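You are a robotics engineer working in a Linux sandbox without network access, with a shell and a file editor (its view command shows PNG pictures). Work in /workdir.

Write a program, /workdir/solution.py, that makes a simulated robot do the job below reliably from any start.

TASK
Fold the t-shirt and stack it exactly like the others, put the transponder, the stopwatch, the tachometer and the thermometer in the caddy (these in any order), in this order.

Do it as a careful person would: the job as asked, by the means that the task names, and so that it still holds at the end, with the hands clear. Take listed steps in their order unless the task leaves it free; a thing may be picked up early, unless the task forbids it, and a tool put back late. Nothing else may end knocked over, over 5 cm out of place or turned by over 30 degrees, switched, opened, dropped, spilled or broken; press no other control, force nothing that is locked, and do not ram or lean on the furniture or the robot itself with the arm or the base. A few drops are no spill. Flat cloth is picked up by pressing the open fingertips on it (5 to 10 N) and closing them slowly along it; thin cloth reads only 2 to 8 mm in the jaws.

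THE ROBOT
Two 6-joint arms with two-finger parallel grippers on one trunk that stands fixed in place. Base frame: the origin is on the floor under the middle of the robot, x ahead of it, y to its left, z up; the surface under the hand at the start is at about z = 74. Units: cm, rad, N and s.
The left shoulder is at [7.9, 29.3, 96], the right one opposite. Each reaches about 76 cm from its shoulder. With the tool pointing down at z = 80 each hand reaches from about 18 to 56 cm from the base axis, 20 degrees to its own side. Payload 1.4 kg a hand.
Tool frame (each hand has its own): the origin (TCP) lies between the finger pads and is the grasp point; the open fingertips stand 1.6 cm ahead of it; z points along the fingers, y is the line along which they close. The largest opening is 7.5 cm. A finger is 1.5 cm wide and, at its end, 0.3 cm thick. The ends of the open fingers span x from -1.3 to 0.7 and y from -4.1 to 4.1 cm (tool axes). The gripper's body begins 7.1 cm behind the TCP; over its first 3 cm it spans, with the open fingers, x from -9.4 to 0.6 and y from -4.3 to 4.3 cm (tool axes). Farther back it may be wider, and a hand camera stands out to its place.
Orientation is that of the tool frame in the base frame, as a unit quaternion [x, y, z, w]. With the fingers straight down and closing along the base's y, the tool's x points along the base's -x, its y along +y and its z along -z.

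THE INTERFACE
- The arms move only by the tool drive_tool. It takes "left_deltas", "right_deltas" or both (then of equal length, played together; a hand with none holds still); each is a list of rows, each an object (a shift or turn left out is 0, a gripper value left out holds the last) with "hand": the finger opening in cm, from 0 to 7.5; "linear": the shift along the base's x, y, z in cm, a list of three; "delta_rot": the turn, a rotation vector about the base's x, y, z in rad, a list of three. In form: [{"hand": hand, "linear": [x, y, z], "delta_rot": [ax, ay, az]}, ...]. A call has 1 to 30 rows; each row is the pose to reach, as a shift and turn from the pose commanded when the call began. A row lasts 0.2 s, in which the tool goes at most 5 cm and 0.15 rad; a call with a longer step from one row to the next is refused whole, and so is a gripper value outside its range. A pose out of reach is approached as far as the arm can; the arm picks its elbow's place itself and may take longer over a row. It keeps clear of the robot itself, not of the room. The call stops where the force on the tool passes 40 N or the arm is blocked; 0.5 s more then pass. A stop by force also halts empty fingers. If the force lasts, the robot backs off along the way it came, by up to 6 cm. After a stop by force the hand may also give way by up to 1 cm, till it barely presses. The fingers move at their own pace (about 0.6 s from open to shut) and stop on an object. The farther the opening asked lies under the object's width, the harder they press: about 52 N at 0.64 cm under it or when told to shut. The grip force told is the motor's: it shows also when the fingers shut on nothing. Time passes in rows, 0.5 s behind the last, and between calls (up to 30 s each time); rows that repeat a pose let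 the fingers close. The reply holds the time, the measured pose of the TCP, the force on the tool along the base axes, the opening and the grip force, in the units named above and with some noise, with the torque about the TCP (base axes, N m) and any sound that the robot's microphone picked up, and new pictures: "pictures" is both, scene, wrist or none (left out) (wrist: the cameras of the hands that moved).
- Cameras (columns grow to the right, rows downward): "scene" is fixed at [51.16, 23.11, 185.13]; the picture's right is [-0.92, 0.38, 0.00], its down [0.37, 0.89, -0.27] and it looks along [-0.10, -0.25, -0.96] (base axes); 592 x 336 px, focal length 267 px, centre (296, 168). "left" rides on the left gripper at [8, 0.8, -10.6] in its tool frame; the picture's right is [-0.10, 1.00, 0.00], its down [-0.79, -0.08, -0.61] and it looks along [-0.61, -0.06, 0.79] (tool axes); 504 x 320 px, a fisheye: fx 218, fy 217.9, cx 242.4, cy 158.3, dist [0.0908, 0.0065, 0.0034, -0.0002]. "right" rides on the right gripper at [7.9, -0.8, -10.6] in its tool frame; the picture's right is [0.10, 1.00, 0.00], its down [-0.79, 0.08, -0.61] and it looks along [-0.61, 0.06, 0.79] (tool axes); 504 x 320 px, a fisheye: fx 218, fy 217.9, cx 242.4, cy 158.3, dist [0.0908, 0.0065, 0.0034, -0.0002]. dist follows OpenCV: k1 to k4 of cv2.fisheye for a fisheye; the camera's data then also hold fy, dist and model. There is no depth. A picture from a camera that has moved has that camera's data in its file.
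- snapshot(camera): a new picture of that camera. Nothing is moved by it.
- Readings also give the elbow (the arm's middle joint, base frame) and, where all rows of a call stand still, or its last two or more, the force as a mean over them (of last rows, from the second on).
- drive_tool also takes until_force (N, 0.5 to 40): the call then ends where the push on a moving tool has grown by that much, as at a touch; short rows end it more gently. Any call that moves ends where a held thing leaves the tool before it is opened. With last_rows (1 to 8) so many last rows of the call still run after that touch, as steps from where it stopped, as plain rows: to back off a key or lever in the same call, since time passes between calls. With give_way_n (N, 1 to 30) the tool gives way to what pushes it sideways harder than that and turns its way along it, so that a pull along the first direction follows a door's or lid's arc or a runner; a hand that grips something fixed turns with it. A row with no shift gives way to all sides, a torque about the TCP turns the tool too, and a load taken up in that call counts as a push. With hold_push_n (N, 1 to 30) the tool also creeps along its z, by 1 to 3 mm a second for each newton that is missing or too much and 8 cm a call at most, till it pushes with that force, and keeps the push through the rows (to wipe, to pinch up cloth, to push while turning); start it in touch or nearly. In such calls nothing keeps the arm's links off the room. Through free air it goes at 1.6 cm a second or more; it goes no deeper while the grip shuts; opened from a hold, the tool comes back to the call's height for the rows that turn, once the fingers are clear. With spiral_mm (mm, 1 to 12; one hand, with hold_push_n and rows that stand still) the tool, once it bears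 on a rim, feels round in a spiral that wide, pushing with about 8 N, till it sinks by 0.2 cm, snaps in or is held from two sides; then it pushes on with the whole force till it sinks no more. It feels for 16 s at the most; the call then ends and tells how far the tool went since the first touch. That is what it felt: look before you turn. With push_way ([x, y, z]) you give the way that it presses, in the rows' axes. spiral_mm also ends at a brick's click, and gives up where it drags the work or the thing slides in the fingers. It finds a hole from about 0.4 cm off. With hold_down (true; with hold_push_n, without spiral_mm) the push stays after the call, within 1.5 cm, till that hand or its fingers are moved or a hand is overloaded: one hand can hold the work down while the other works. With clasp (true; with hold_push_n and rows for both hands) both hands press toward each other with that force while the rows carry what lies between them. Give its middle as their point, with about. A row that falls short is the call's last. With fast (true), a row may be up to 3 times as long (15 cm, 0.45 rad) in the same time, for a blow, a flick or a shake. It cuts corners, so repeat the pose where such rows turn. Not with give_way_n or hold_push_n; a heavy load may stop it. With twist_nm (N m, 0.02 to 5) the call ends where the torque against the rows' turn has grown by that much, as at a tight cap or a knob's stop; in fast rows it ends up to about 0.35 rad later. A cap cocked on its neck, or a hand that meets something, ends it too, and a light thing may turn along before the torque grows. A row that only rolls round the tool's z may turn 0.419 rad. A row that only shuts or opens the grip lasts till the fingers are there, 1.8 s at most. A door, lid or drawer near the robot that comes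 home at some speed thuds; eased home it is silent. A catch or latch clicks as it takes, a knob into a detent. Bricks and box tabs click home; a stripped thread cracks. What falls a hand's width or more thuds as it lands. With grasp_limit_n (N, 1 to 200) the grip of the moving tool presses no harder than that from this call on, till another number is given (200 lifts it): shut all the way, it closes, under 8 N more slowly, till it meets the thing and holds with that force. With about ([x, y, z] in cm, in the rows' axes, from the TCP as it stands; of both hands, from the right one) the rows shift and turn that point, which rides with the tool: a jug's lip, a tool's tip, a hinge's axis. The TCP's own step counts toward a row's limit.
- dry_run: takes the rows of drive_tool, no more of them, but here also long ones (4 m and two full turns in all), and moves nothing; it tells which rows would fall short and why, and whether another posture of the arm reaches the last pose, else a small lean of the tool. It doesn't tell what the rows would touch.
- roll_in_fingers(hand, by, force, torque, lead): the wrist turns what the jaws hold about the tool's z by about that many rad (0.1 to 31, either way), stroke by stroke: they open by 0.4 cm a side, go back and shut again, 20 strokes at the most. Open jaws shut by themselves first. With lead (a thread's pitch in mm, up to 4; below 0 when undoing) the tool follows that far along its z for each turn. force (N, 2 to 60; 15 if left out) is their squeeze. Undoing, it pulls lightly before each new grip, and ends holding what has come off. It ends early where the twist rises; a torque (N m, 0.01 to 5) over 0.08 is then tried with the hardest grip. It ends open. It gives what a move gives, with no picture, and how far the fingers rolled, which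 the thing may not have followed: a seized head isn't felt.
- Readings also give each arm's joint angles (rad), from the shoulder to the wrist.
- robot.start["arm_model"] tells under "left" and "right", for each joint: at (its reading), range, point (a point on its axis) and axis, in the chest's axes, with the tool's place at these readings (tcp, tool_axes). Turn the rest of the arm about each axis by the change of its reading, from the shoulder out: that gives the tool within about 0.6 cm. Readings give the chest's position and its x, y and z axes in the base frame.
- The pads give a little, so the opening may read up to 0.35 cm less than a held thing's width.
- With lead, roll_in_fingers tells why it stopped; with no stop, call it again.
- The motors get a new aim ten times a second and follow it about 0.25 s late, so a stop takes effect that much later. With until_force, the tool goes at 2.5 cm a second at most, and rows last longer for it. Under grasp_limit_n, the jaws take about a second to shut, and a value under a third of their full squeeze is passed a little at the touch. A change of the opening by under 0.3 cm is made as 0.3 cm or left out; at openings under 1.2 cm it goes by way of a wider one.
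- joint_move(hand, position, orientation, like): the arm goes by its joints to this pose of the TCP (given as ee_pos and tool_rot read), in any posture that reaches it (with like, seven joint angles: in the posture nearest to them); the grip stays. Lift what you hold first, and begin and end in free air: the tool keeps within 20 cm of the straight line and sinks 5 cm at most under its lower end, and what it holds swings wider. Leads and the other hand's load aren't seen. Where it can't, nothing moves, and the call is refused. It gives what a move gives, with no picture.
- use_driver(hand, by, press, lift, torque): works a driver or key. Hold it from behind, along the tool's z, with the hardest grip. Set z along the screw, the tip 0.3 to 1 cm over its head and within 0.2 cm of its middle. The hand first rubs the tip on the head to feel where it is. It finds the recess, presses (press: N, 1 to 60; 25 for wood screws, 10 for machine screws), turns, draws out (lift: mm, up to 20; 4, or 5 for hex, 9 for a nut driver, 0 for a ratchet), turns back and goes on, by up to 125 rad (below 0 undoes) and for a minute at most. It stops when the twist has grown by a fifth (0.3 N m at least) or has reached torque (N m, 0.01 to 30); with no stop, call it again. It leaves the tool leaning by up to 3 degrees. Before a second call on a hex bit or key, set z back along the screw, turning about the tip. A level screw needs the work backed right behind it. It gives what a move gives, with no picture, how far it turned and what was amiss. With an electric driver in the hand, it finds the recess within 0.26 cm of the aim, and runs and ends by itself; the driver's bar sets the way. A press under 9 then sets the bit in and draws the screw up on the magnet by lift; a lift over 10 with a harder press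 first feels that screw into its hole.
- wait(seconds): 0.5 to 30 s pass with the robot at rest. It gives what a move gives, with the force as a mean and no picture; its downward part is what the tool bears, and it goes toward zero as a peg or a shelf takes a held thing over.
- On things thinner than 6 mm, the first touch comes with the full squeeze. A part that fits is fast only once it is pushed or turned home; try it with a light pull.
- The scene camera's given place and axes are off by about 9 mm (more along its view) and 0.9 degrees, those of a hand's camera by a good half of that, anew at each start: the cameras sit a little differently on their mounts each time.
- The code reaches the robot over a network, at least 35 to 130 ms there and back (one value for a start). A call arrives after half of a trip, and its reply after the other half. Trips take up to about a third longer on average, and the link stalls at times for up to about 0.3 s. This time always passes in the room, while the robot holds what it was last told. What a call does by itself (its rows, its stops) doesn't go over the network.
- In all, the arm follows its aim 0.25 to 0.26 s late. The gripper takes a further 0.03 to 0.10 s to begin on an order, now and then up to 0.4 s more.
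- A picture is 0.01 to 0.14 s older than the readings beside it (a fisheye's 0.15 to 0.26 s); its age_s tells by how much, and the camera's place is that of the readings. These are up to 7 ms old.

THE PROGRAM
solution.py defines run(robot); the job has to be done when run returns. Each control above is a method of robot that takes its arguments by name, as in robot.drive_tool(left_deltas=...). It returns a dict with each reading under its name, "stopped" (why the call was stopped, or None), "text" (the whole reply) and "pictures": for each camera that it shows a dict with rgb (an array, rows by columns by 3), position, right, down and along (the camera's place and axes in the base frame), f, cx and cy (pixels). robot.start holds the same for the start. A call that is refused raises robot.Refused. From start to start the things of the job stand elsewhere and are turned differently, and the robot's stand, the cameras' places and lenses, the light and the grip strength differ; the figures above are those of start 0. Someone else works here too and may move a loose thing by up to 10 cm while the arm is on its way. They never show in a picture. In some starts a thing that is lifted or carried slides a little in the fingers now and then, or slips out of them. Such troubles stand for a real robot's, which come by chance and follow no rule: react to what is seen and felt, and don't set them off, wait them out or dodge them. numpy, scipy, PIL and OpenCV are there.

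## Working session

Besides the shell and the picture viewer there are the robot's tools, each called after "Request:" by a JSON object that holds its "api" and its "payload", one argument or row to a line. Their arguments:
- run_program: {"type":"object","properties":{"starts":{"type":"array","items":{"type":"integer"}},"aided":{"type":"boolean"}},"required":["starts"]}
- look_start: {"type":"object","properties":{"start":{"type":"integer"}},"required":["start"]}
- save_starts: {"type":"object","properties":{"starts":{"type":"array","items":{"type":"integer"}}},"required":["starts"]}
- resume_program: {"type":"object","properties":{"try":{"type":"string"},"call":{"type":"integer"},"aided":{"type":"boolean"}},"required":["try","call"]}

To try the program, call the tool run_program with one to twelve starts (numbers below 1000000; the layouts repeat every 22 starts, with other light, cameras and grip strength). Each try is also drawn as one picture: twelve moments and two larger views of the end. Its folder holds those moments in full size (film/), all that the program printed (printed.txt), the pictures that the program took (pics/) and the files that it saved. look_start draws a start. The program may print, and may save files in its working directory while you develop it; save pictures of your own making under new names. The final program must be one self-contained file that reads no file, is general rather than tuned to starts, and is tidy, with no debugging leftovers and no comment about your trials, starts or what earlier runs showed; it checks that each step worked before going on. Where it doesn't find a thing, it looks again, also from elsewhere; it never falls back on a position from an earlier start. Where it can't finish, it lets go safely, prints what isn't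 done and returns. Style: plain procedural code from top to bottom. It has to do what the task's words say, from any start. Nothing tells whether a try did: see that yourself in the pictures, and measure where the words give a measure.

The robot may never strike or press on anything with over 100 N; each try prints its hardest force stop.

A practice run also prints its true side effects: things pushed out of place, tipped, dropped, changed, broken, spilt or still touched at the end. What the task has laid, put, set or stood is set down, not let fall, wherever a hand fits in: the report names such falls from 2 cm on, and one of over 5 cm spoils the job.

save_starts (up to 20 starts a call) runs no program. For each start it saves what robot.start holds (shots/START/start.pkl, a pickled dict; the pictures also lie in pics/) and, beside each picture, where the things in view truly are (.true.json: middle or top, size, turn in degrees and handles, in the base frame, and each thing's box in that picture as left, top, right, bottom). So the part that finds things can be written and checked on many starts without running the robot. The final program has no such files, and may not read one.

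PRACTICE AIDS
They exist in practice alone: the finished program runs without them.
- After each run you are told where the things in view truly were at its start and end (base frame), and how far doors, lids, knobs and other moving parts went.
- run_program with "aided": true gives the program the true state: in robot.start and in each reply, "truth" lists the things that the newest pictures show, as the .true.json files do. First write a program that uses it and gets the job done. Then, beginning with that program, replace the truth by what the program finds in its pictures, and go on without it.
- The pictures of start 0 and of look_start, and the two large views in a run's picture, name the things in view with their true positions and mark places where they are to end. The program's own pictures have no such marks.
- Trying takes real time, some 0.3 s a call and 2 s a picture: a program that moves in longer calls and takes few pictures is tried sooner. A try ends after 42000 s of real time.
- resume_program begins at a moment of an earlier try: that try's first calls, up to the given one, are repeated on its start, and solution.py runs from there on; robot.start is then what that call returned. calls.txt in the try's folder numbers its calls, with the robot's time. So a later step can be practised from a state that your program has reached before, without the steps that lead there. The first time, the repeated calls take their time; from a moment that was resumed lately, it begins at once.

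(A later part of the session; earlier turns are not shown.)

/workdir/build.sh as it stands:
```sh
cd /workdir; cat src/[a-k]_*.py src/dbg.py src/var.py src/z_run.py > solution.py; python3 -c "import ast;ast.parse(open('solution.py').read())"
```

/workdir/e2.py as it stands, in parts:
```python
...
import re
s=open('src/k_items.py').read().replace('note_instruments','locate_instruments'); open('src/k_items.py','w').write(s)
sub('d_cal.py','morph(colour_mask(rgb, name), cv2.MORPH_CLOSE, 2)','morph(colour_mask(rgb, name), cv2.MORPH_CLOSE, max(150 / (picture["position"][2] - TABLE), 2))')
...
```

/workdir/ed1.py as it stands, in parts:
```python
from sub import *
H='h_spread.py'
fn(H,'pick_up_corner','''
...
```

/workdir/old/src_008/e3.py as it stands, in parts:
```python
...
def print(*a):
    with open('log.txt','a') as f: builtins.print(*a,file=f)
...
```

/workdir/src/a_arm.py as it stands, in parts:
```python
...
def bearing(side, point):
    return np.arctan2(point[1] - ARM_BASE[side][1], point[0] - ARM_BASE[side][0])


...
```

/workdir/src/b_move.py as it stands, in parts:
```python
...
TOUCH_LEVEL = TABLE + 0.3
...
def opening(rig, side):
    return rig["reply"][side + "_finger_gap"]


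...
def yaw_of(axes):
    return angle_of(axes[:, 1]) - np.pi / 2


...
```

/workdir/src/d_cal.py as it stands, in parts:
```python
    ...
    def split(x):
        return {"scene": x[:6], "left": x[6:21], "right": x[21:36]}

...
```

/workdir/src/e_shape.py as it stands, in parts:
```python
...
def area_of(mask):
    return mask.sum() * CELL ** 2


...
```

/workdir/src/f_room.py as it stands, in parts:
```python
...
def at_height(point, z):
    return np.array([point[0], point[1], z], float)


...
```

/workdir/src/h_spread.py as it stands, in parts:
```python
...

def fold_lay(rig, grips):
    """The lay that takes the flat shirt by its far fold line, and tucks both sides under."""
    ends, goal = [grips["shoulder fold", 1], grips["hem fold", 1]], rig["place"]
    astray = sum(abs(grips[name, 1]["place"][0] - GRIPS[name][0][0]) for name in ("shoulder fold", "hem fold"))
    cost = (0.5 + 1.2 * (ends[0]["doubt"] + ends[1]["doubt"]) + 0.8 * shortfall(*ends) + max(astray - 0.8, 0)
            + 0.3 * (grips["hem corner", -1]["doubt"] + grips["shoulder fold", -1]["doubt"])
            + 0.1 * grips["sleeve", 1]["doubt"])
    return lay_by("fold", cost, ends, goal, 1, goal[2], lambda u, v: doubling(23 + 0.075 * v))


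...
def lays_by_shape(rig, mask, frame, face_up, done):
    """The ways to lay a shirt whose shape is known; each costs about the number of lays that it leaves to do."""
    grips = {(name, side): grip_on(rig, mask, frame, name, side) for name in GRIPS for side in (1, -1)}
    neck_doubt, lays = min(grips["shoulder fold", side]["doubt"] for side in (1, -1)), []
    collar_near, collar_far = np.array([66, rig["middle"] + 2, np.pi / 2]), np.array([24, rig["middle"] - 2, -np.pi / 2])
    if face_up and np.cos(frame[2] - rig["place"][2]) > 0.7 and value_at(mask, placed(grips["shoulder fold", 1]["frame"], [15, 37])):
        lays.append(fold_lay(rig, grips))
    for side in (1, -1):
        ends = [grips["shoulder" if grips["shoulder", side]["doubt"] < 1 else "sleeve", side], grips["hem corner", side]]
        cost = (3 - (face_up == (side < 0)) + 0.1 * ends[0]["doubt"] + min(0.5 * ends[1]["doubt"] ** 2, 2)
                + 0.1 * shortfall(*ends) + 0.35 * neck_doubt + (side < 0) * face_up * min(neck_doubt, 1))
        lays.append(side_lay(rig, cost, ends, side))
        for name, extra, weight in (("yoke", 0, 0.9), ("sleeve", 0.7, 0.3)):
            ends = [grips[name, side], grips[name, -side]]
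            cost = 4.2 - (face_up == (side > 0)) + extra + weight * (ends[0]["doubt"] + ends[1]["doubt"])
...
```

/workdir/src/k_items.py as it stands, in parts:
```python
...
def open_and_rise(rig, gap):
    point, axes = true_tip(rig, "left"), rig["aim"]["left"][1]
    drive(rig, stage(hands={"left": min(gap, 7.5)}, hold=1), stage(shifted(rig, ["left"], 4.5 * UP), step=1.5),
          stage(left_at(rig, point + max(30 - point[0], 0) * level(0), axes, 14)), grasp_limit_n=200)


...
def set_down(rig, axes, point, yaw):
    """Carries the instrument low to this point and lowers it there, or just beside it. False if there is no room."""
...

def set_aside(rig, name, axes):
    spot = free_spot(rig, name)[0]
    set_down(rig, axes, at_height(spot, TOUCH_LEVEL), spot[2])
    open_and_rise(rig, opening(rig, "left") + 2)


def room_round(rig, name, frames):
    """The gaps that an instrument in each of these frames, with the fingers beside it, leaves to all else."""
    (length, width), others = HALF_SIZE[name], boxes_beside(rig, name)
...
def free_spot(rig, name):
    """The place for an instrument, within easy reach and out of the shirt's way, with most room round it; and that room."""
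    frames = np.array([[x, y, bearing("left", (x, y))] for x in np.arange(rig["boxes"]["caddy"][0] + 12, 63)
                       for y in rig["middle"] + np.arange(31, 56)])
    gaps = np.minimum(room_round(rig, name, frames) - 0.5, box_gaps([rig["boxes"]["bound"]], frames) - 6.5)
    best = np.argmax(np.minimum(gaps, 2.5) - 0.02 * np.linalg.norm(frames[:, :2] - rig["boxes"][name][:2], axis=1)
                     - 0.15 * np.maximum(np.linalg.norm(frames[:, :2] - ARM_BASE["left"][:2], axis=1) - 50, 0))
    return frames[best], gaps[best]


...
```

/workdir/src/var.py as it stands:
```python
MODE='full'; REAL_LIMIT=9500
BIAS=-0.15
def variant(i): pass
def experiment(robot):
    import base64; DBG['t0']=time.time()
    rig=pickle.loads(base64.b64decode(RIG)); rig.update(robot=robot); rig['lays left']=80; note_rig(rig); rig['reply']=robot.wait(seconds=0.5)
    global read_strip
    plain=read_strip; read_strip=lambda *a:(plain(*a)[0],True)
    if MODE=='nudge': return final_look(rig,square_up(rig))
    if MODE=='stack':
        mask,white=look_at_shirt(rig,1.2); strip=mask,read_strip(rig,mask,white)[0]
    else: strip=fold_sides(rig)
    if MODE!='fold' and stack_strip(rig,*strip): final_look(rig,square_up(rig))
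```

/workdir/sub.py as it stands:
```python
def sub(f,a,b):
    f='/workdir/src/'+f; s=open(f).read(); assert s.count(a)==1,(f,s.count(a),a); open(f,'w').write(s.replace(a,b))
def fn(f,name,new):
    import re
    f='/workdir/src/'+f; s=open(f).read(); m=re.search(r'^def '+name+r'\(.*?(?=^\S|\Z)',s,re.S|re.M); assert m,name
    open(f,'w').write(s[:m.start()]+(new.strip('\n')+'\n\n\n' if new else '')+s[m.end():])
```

View /workdir/v/s.png

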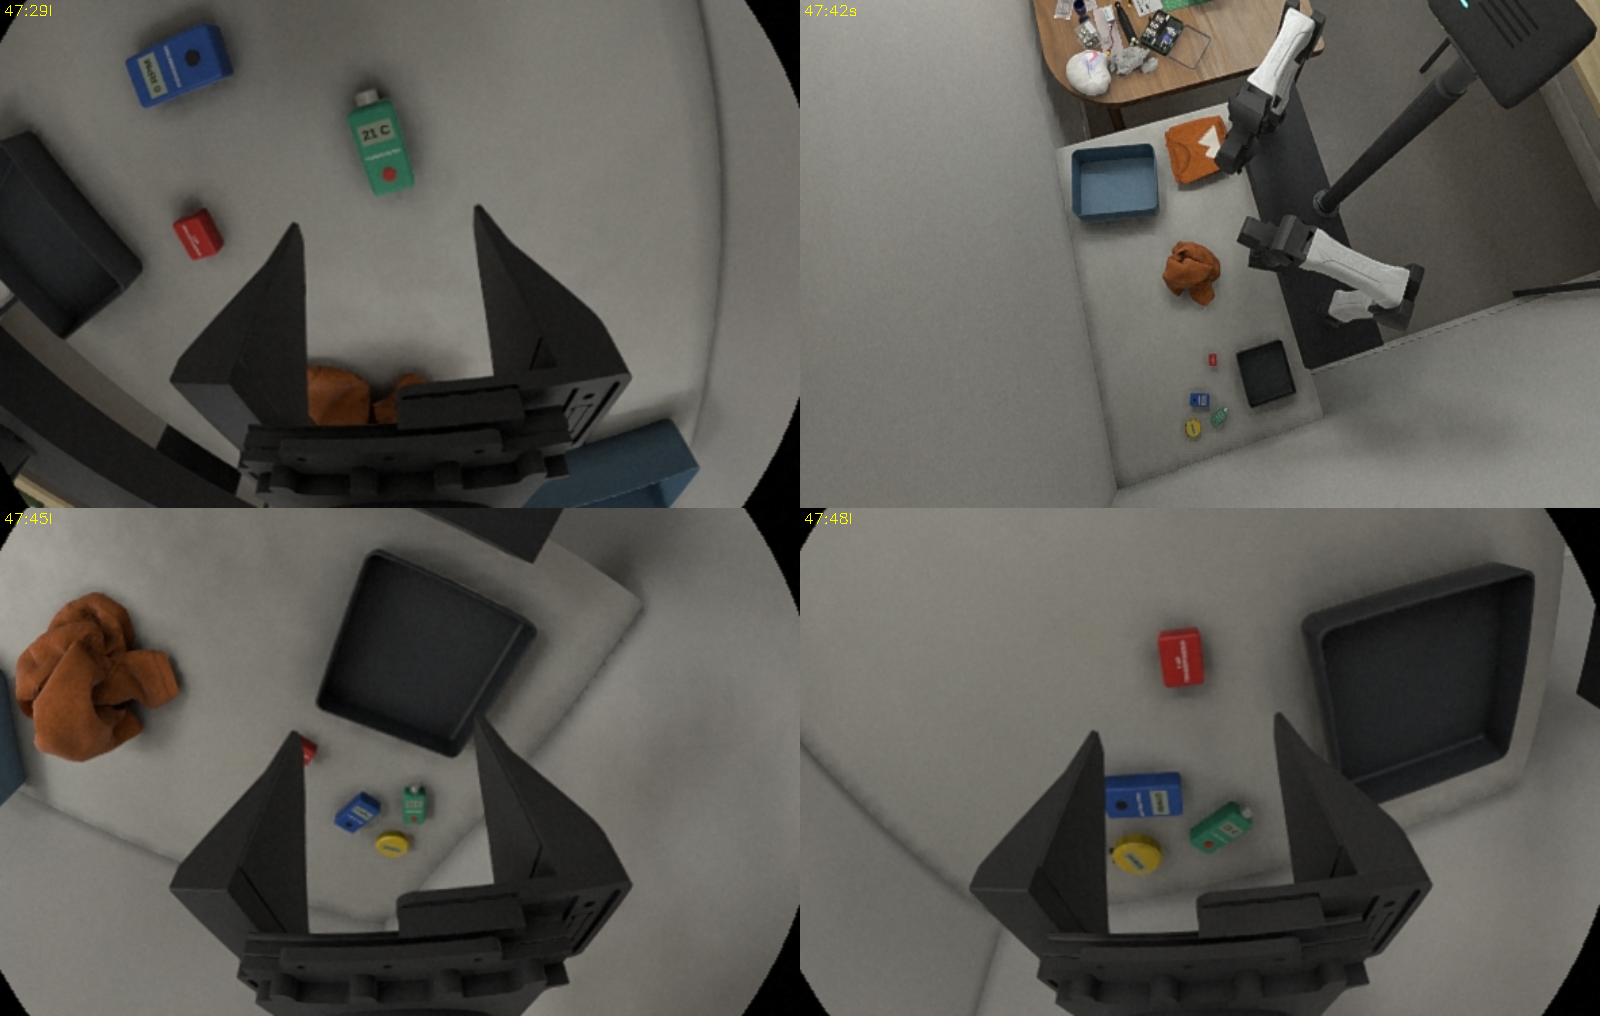

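```bash
cd /workdir && export OMP_NUM_THREADS=1 && cat > ed3.py <<'EOF'
from sub import *
K='k_items.py'
fn(K,'set_aside','''
def set_aside(rig, name, axes):
    """Sets the held instrument down on a free spot, or else where it was."""
    for spot in (free_spot(rig, name)[0], (*rig["boxes"][name][:2], yaw_of(axes))):
        if set_down(rig, axes, at_height(spot, TOUCH_LEVEL), spot[2]):
            break
    open_and_rise(rig, opening(rig, "left") + 2)
''')
sub(K,'''frames = np.array([[x, y, bearing("left", (x, y))] for''','''frames = np.array([[x, y, bearing("left", (x, y)) / 2] for''')
sub(K,'''frames) - 6.5)''','''frames) - 8.5)''')
EOF
python ed3.py && sh build.sh && ls t*.py && head -30 t10.py && grep -l "make_room" *.py; O=s1 python n5.py '24\.(4[5-9]|50)#'
```

```text
t10.py
t4.py
t5.py
t6.py
t7.py
t8.py
t9.py
tpl.py
import os
exec(open('/workdir/t6.py').read())
for who,tr in f.rows:
    n=max(len(v) for v in tr.values()); R=[[v[min(i,len(v)-1)] for v in (tr['left'],tr['right'])] for i in range(n)]
    G=[round(arm_gaps(dict(left=arm_balls('left',a),right=arm_balls('right',b))).min(),1) for a,b in R]
    bad=min(G)<1 or min(joints_for(s,*p)[1] for s in SIDES for p in tr[s])<-0.1
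    if (os.environ['W'] in who if 'W' in os.environ else bad):
        print(who)
        for (a,b),g in list(zip(R,G))[::2]: print('  ',fingertip(a),a[1][:,2].round(1).tolist(),joints_for('left',*a)[0].round(1).tolist(),fingertip(b),b[1][:,2].round(1).tolist(),joints_for('right',*b)[0].round(1).tolist(),g,divmod(arm_gaps(dict(left=arm_balls('left',a),right=arm_balls('right',b))).argmin(),20))
e2.py
solution.py
t8.pyTraceback (most recent call last):
  File "/workdir/n5.py", line 13, in <module>
    lay=next_lay(rig,o['mask'],o['white'],[(last[0] or 'open',False)],angle)
  File "sol", line 1330, in next_lay
ValueError: min() iterable argument is empty
```

```bash
cd /workdir && export OMP_NUM_THREADS=1 && sed -i "s/\[(last\[0\] or 'open',False)\]/['open',last[0] or 'open']/" n5.py && cat t8.py && (O=s1 python n5.py '24\.(4[5-9])#' & python t8.py 0 1 2 3 4 5 6 7 8 9 10 11 12 13 14 15 16 17 18 19 20 21 2>&1 | cut -c1-200 | head -80; wait)
```

```text
import sys,time; sys.path.insert(0,'/workdir')
from fake import *
from replay import program
ns=program(); globals().update({k:v for k,v in ns.items() if not k.startswith('__')})
ns['take_picture']=lambda r,c:None; ns['find_caddy']=lambda p:None; ns['locate_instruments']=lambda r,p:set(SLOTS)
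def ni(rig,n,*a):
    if a: S['n']=n[0]; print(' ',n[0][:3],f"l{np.degrees(np.arccos(-a[2][2])):.0f}s{(np.degrees(a[3])+90)%180-90:.0f}t{a[4]}",end='')
ns['note_items']=ni; ns['opening']=lambda r,s:2.7; S={}
def sd(rig,ax,p,yaw):
    set_down(rig,ax,p,yaw); rig['boxes'][S['n']]=(*p[:2],yaw,*rig['boxes'][S['n']][3:])
    if p[2]<74.5: print('->',p[:2].round(),end='')
    return True
ns['set_down']=sd
for st in range(22):
    f,rig=true_rig(ns,st); f.rig=dict(boxes={k:rig['boxes'][k] for k in('plate','bound')})
    for n in SLOTS: b=rig['boxes'][n]; rig['boxes'][n]=(*b[:2],b[2]+np.pi/2*(n=='transponder'),*HALF_SIZE[n],76)
    print(st,end=''); t=time.time(); make_room(rig); print(' |',end=''); fill_caddy(rig); print(' sim',f.r['t'],round(time.time()-t))
0.3687056667274899 1.0236756801605225
0  the l27s10t0-> [59. 34.]  tra l0s-90t0-> [46. 34.] |  tra l0s0t0  the l20s0t0  sto l0s0t0  tac l0s-10t0 sim 118.6 5
1  the l20s0t0-> [60. 28.]  tra l0s0t0-> [52. 28.] |  tra l0s0t0  the l20s0t0  sto l0s-0t0  tac l0s0t0 sim 121.4 5
2  the l20s10t0-> [59. 32.]  tra l0s0t0-> [43. 32.] |  tra l0s0t0  the l20s0t0  sto l0s0t0  tac l0s0t0 sim 120.8 5
3  the l0s-10t0-> [58. 37.]  tra l0s0t0-> [44. 37.] |  tra l0s0t0  the l14s0t0  sto l20s0t0  tac l0s0t0 sim 126.8 5
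4  tra l34s0t0-> [56. 32.]  the l0s0t0-> [50. 27.] |  tra l14s0t0  the l0s0t0  sto l14s0t0  tac l0s0t0 sim 120.6 5
5  the l14s0t0-> [50. 40.]  tra l0s-0t0-> [47. 47.] |  tra l0s0t0  the l0s0t0  sto l20s-0t0  tac l50s23t-0.3-> [48. 47.]  tac l0s0t0 sim 141.6 7
6  the l0s0t0-> [43. 37.]  tra l0s-0t0-> [51. 42.] |  tra l8s0t0  the l0s0t0  sto l8s0t0  tac l20s0t0 sim 119.2 5
7  the l8s-0t0-> [60. 37.]  tra l0s0t0-> [42. 43.] |  tra l0s0t0  the l20s0t0  sto l8s0t0  tac l0s0t0 sim 121.6 5
8  the l23s-14t0.17-> [56. 30.]  tra l0s0t0-> [54. 37.] |  tra l8s0t0  the l14s0t0  sto l20s31t0  tac l0s0t0 sim 122.4 5
9  the l20s0t0-> [54. 42.] |  tra l0s-0t0  the l14s0t0  sto l0s-10t0  tac l8s21t-0.17 sim 113.6 4
10  the l0s0t0-> [52. 45.]  tra l0s0t0-> [53. 52.] |  tra l14s0t0  the l8s0t0  sto l0s0t0  tac l42s17t-0.17-> [53. 46.]  tac l14s0t0 sim 140.2 6
11  tra l0s0t0-> [51. 28.]  the l20s0t0-> [55. 35.] |  tra l0s0t0  the l8s0t0  sto l41s0t0-> [55. 28.]  tac l14s10t0-> [43. 37.]  sto l8s0t0  tac l0s0t0 sim 157.2 7
12  the l8s0t0-> [54. 34.]  tra l0s-0t0-> [53. 40.]  tac l36s-26t0.17-> [62. 40.] |  tra l8s0t0  the l8s0t0  sto l0s0t0  tac l20s0t0 sim 138.8 6
13  the l0s0t0-> [50. 28.]  tra l0s0t0-> [42. 33.] |  tra l0s0t0  the l0s0t0  sto l8s0t0  tac l27s0t0-> [55. 28.]  tac l8s0t0 sim 136.8 6
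14  tra l14s0t0-> [45. 27.]  the l8s10t0.17-> [59. 27.] |  tra l0s0t0  the l20s0t0  sto l8s-21t-0.17  tac l0s0t0 sim 124.2 5
15  the l0s0t0-> [51. 32.]  tra l0s0t0-> [42. 32.] |  tra l0s0t0  the l0s0t0  sto l14s-10t0  tac l14s0t0 sim 118.6 5
16  the l0s0t0-> [52. 40.]  tra l0s0t0-> [43. 38.]  sto l23s-3t0.17-> [52. 48.] |  tra l0s0t0  the l8s0t0  sto l8s0t0  tac l0s10t0 sim 143.2 6
17  the l14s0t0-> [47. 35.]  tra l0s0t0-> [47. 29.] |  tra l0s0t0  the l0s0t0  sto l0s0t0  tac l8s0t0 sim 121.0 5
18  the l23s-4t0.17-> [53. 41.]  tra l0s0t0-> [44. 39.] |  tra l0s0t0  the l8s0t0  sto l20s-10t0  tac l27s0t0-> [55. 39.]  tac l14s0t0 sim 141.2 6
19  the l14s0t0-> [56. 37.]  tra l0s0t0-> [48. 37.] |  tra l0s0t0  the l14s0t0  sto l0s0t0  tac l20s0t0 sim 121.4 5
20  the l0s0t0-> [54. 27.]  tra l0s0t0-> [42. 27.] |  tra l0s0t0  the l8s0t0  sto l41s41t0-> [55. 38.]  tac l0s0t0  sto l14s0t0 sim 138.8 6
21  the l34s0t0-> [59. 28.]  tra l0s0t0-> [44. 28.] |  tra l0s0t0  the l20s0t0  sto l34s21t0-> [42. 30.]  tac l0s0t0  sto l0s0t0 sim 141.0 6
```

View /workdir/v/s1.png

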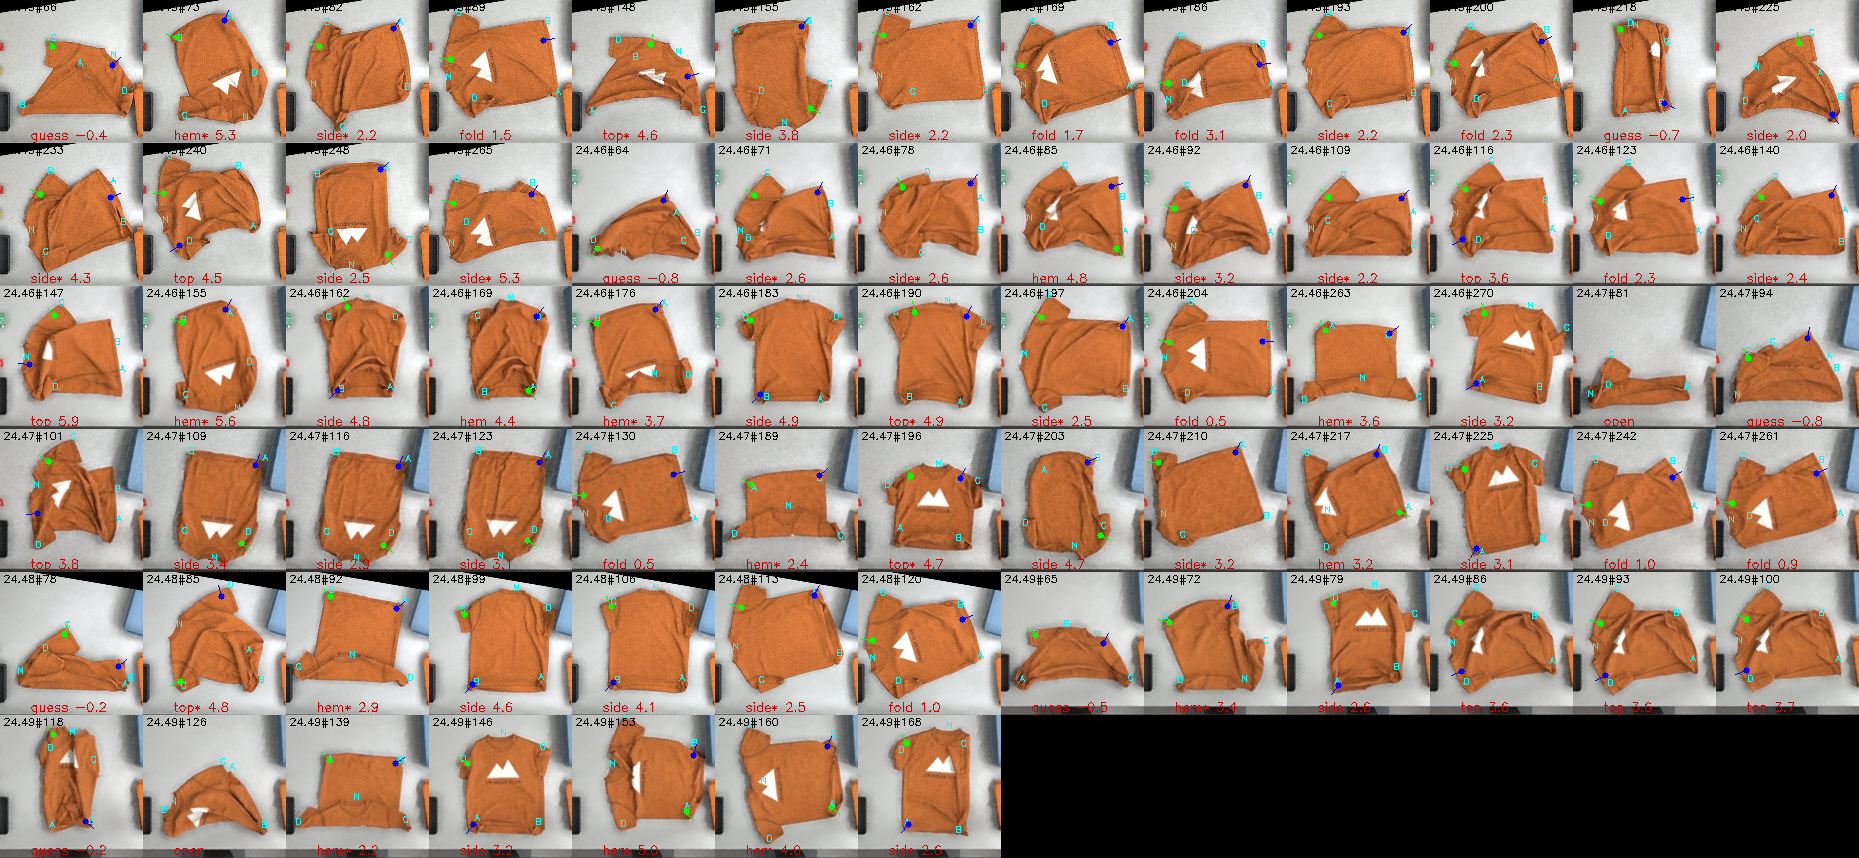

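```bash
cd /workdir && cat > x2.py <<'EOF'
import re,glob,sys,numpy as np
rows=[]
for d in sorted(glob.glob('runs/02[34]_start*')):
    t=open(d+'/log.txt').read(); P=re.split(r'(?=^#\d+ t=None real=\d+ \S*look_at_shirt)',t,flags=re.M)[1:]
    for a,b in zip(P,P[1:]):
        m=re.search(r'^RELAY (\w+) .* (\w+)$',a,re.M)
        if not m or 'LANDED' not in a: continue
        o=sorted((float(x)+0.6*float(y),float(tw),float(tr)) for x,tw,tr,y in re.findall(rf'^OPTION {m[1]} {m[2]} ([-\d.]+) twist ([-\d.]+) travel ([-\d.]+) plan ([\d.]+)',a,re.M))[0]
        ma=re.search(r'^MATCH (\[.*\]) agree ([\d.]+) area ([\d.]+) white ([\d.]+)',a,re.M); mb=re.search(r'^MATCH (\[.*\]) agree ([\d.]+) area ([\d.]+) white ([\d.]+)',b,re.M)
        tag=d[6:8]+'.'+d.split('start')[1]+a.split()[0]
        if m[1]=='fold' and abs(o[1])<0.8 and abs(o[2])<1.5: print(tag,'cost',round(o[0],1),'tw',o[1],'agree',ma[2],'area',round(float(ma[3])),'white',round(float(ma[4])),'->','STACK' if 'stack_strip' in b else re.search(r'neck.*',b)[0][:90])
        if m[1]=='side' and mb: rows.append((tag,m[2],round(o[0],1),o[1],float(ma[2]),round(float(ma[3])),round(float(ma[4])),float(mb[2]),round(float(mb[3])),round(float(mb[4]))))
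print()
for r in sorted(rows,key=lambda r:(r[1],r[3])):
    if abs(r[3])>0.8 and r[0].startswith('24'): print(*r)
EOF
python x2.py
```

```text
23.33#96 cost 1.8 tw 0.02 agree 0.74 area 1507 white 54 -> neck 0.19 [1.2 0.1] v [-0.3  0.3 47.5] umax 11.2 white 0.0 axis -0.8 -0.004
23.33#120 cost 0.8 tw -0.0 agree 0.76 area 1528 white 57 -> STACK
23.33#205 cost 0.5 tw 0.0 agree 1.15 area 1690 white 62 -> STACK
23.34#196 cost 0.9 tw -0.12 agree 0.69 area 1426 white 43 -> STACK
23.35#190 cost 3.0 tw 0.03 agree 0.74 area 1497 white 63 -> STACK
23.35#273 cost 0.5 tw -0.03 agree 0.99 area 1608 white 62 -> STACK
23.36#146 cost 0.7 tw -0.13 agree 0.79 area 1502 white 36 -> STACK
23.37#162 cost 1.9 tw -0.03 agree 0.69 area 1436 white 41 -> STACK
23.37#316 cost 1.1 tw 0.04 agree 0.65 area 1402 white 60 -> STACK
23.38#192 cost 1.9 tw -0.04 agree 0.87 area 1534 white 67 -> STACK
23.40#125 cost 0.6 tw -0.08 agree 0.94 area 1566 white 64 -> STACK
23.42#213 cost 0.8 tw -0.02 agree 0.68 area 1498 white 41 -> neck 0.2 [-0.3 -0.6] v [-0.4  0.8 47.3] umax 11.4 white 0.0 axis -2.6 0.05
23.43#383 cost 0.5 tw -0.09 agree 0.92 area 1632 white 58 -> STACK
24.45#89 cost 1.8 tw -0.03 agree 0.94 area 1668 white 59 -> STACK
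24.46#92 cost 3.4 tw -0.35 agree 0.37 area 1172 white 24 -> neck 0.2 [1.1 0.1] v [ 0.6  1.4 47.3] umax 11.0 white 0.0 axis -0.7 -0.002
24.46#123 cost 2.3 tw -0.03 agree 0.46 area 1362 white 35 -> neck 0.15 [ 0.2 -0.7] v [-0.3  1.  47.3] umax 10.5 white 0.0 axis -0.6 0.004
24.46#204 cost 0.5 tw -0.01 agree 0.96 area 1588 white 66 -> STACK
24.47#130 cost 1.9 tw -0.01 agree 0.85 area 1460 white 60 -> STACK
24.47#242 cost 1.6 tw -0.08 agree 0.59 area 1307 white 65 -> neck 0.17 [ 2.6 -0.7] v [ 0.9  1.5 46.8] umax 11.8 white 58.3125 axis -1.7 0.007
24.48#120 cost 1.2 tw 0.0 agree 0.92 area 1563 white 65 -> STACK
24.50#122 cost 1.3 tw 0.06 agree 0.62 area 1370 white 62 -> neck 0.22 [2.1 0.1] v [ 0.9  2.1 47. ] umax 11.4 white 0.0 axis -1.3 0.016
24.52#98 cost 1.8 tw 0.01 agree 0.98 area 1602 white 63 -> STACK
24.52#182 cost 0.6 tw -0.0 agree 0.99 area 1670 white 57 -> STACK
24.53#80 cost 2.3 tw 0.12 agree 0.79 area 1421 white 66 -> neck 0.11 [ 0.7 -2.1] v [ 3.6  4.  47.8] umax 10.5 white 64.75 axis -2.6 0.057
24.53#153 cost 1.0 tw -0.01 agree 0.5 area 1380 white 49 -> neck 0.14 [ 0.8 -0.2] v [ 0.2  1.2 47.1] umax 11.0 white 0.0 axis -1.6 0.037
24.53#199 cost 1.0 tw 0.05 agree 0.75 area 1512 white 59 -> neck 0.12 [0.7 0. ] v [ 0.   1.1 47.2] umax 10.5 white 0.0 axis -1.3 0.012
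24.53#223 cost 1.5 tw -0.02 agree 0.76 area 1513 white 56 -> STACK
24.54#135 cost 1.6 tw -0.02 agree 0.84 area 1572 white 59 -> STACK
24.54#171 cost 0.8 tw -0.01 agree 0.78 area 1517 white 59 -> STACK
24.54#266 cost 0.8 tw -0.01 agree 0.93 area 1565 white 55 -> STACK
24.55#126 cost 0.6 tw 0.02 agree 0.84 area 1521 white 64 -> STACK
24.55#228 cost 1.0 tw 0.07 agree 0.75 area 1519 white 50 -> neck 0.14 [1.2 0.3] v [-0.6 -0.  47.2] umax 11.6 white 0.0 axis -0.2 -0.011
24.56#112 cost 0.5 tw -0.05 agree 0.97 area 1599 white 62 -> STACK
24.56#148 cost 0.6 tw -0.03 agree 0.88 area 1542 white 60 -> STACK
24.56#229 cost 0.8 tw -0.16 agree 0.82 area 1508 white 53 -> STACK

24.56#105 False 3.7 -1.57 0.39 1222 56 0.97 1599 62
24.45#155 False 3.8 -1.53 0.68 1473 0 0.85 1597 0
24.53#192 False 3.9 -1.48 0.66 1444 63 0.75 1512 59
24.47#203 False 4.7 -1.43 0.38 1286 0 0.76 1507 0
24.47#123 False 3.1 -1.19 0.74 1437 59 0.85 1460 60
24.55#214 False 5.4 -0.95 0.58 1399 0 0.57 1334 0
24.52#91 False 3.7 1.35 0.64 1442 63 0.98 1602 63
24.49#146 False 3.2 1.65 0.64 1395 62 0.68 1462 37
24.46#190 False 5.0 1.67 0.76 1484 0 1.1 1659 0
24.49#79 False 2.6 1.71 0.48 1328 64 0.62 1338 34
24.55#80 False 4.0 1.75 0.83 1575 0 1.02 1769 0
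24.50#203 False 4.9 1.85 0.4 1230 0 0.34 1166 0
24.48#106 False 4.1 1.88 0.67 1508 0 1.01 1642 0
24.52#75 False 2.3 1.99 0.48 1006 0 0.61 1397 55
24.53#73 False 2.4 2.06 0.57 957 0 0.79 1421 66
24.56#90 False 2.2 2.07 0.5 1000 0 0.69 1147 41
24.45#73 True 5.2 -1.21 0.53 1454 57 0.66 1488 0
24.54#82 True 1.7 0.92 0.38 850 0 0.74 1485 0
24.54#214 True 1.9 1.21 0.57 1002 4 0.44 1005 0
24.56#207 True 2.0 1.25 0.39 953 35 0.46 1208 0
24.45#225 True 2.2 1.51 0.53 1018 45 0.38 1358 0
24.50#239 True 4.9 1.54 0.31 1160 0 0.35 1170 0
24.50#100 True 2.1 1.55 0.36 948 0 0.4 1153 52
```

```bash
cd /workdir && export OMP_NUM_THREADS=1 && cat > ed4.py <<'EOF'
from sub import *
H='h_spread.py'
sub(H,'def fold_lay(rig, grips):','def fold_lay(rig, grips, area):')
sub(H,'''            + 0.1 * grips["sleeve", 1]["doubt"])''','''            + 0.1 * grips["sleeve", 1]["doubt"] + max(1450 - area, 0) / 60)''')
sub(H,'fold_lay(rig, grips))','fold_lay(rig, grips, area_of(mask)))')
EOF
python ed4.py && sh build.sh && python t6.py 0 1 && OPEN=1 python t6.py 2 && head -1 src/var.py && mkdir -p old/025 && cp src/* old/025/ && df -h /workdir | tail -1
```

```text
-- 0 middle 3.1 pile [ 30.4 -32.9   0.1]
   ROOM -1.1 basket right square_up/brush_in
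   sim 157.8 cpu 4.5 -1.7 side(15) fold(13)
-- 1 middle -2.8 pile [ 28.9 -39.5   0. ]
   sim 202.6 cpu 6.7 1.8 hem*(14) side(15) side*(12) fold(12)
-- 2 middle 0.7 pile [ 29.7 -37.7  -0. ]
   sim 422.8 cpu 14.1 -1.7 top*(13) side(15) fold(13) 1.4 hem*(14) side(15) side*(13) fold(13)
MODE='full'; REAL_LIMIT=9500
/dev/vda        252G  5.6G   76G   7% /
```

```bash
cd /workdir && python -c "
from sub import *
sub('i_fold.py','np.clip(ahead, -5, 7)','np.clip(ahead, -5, 6)')" && sh build.sh && cp src/* old/025/ && tail -3 solution.py
```

```text
        except GivenUp as reason:
            print("Not done:", reason)
    overview(rig)
```

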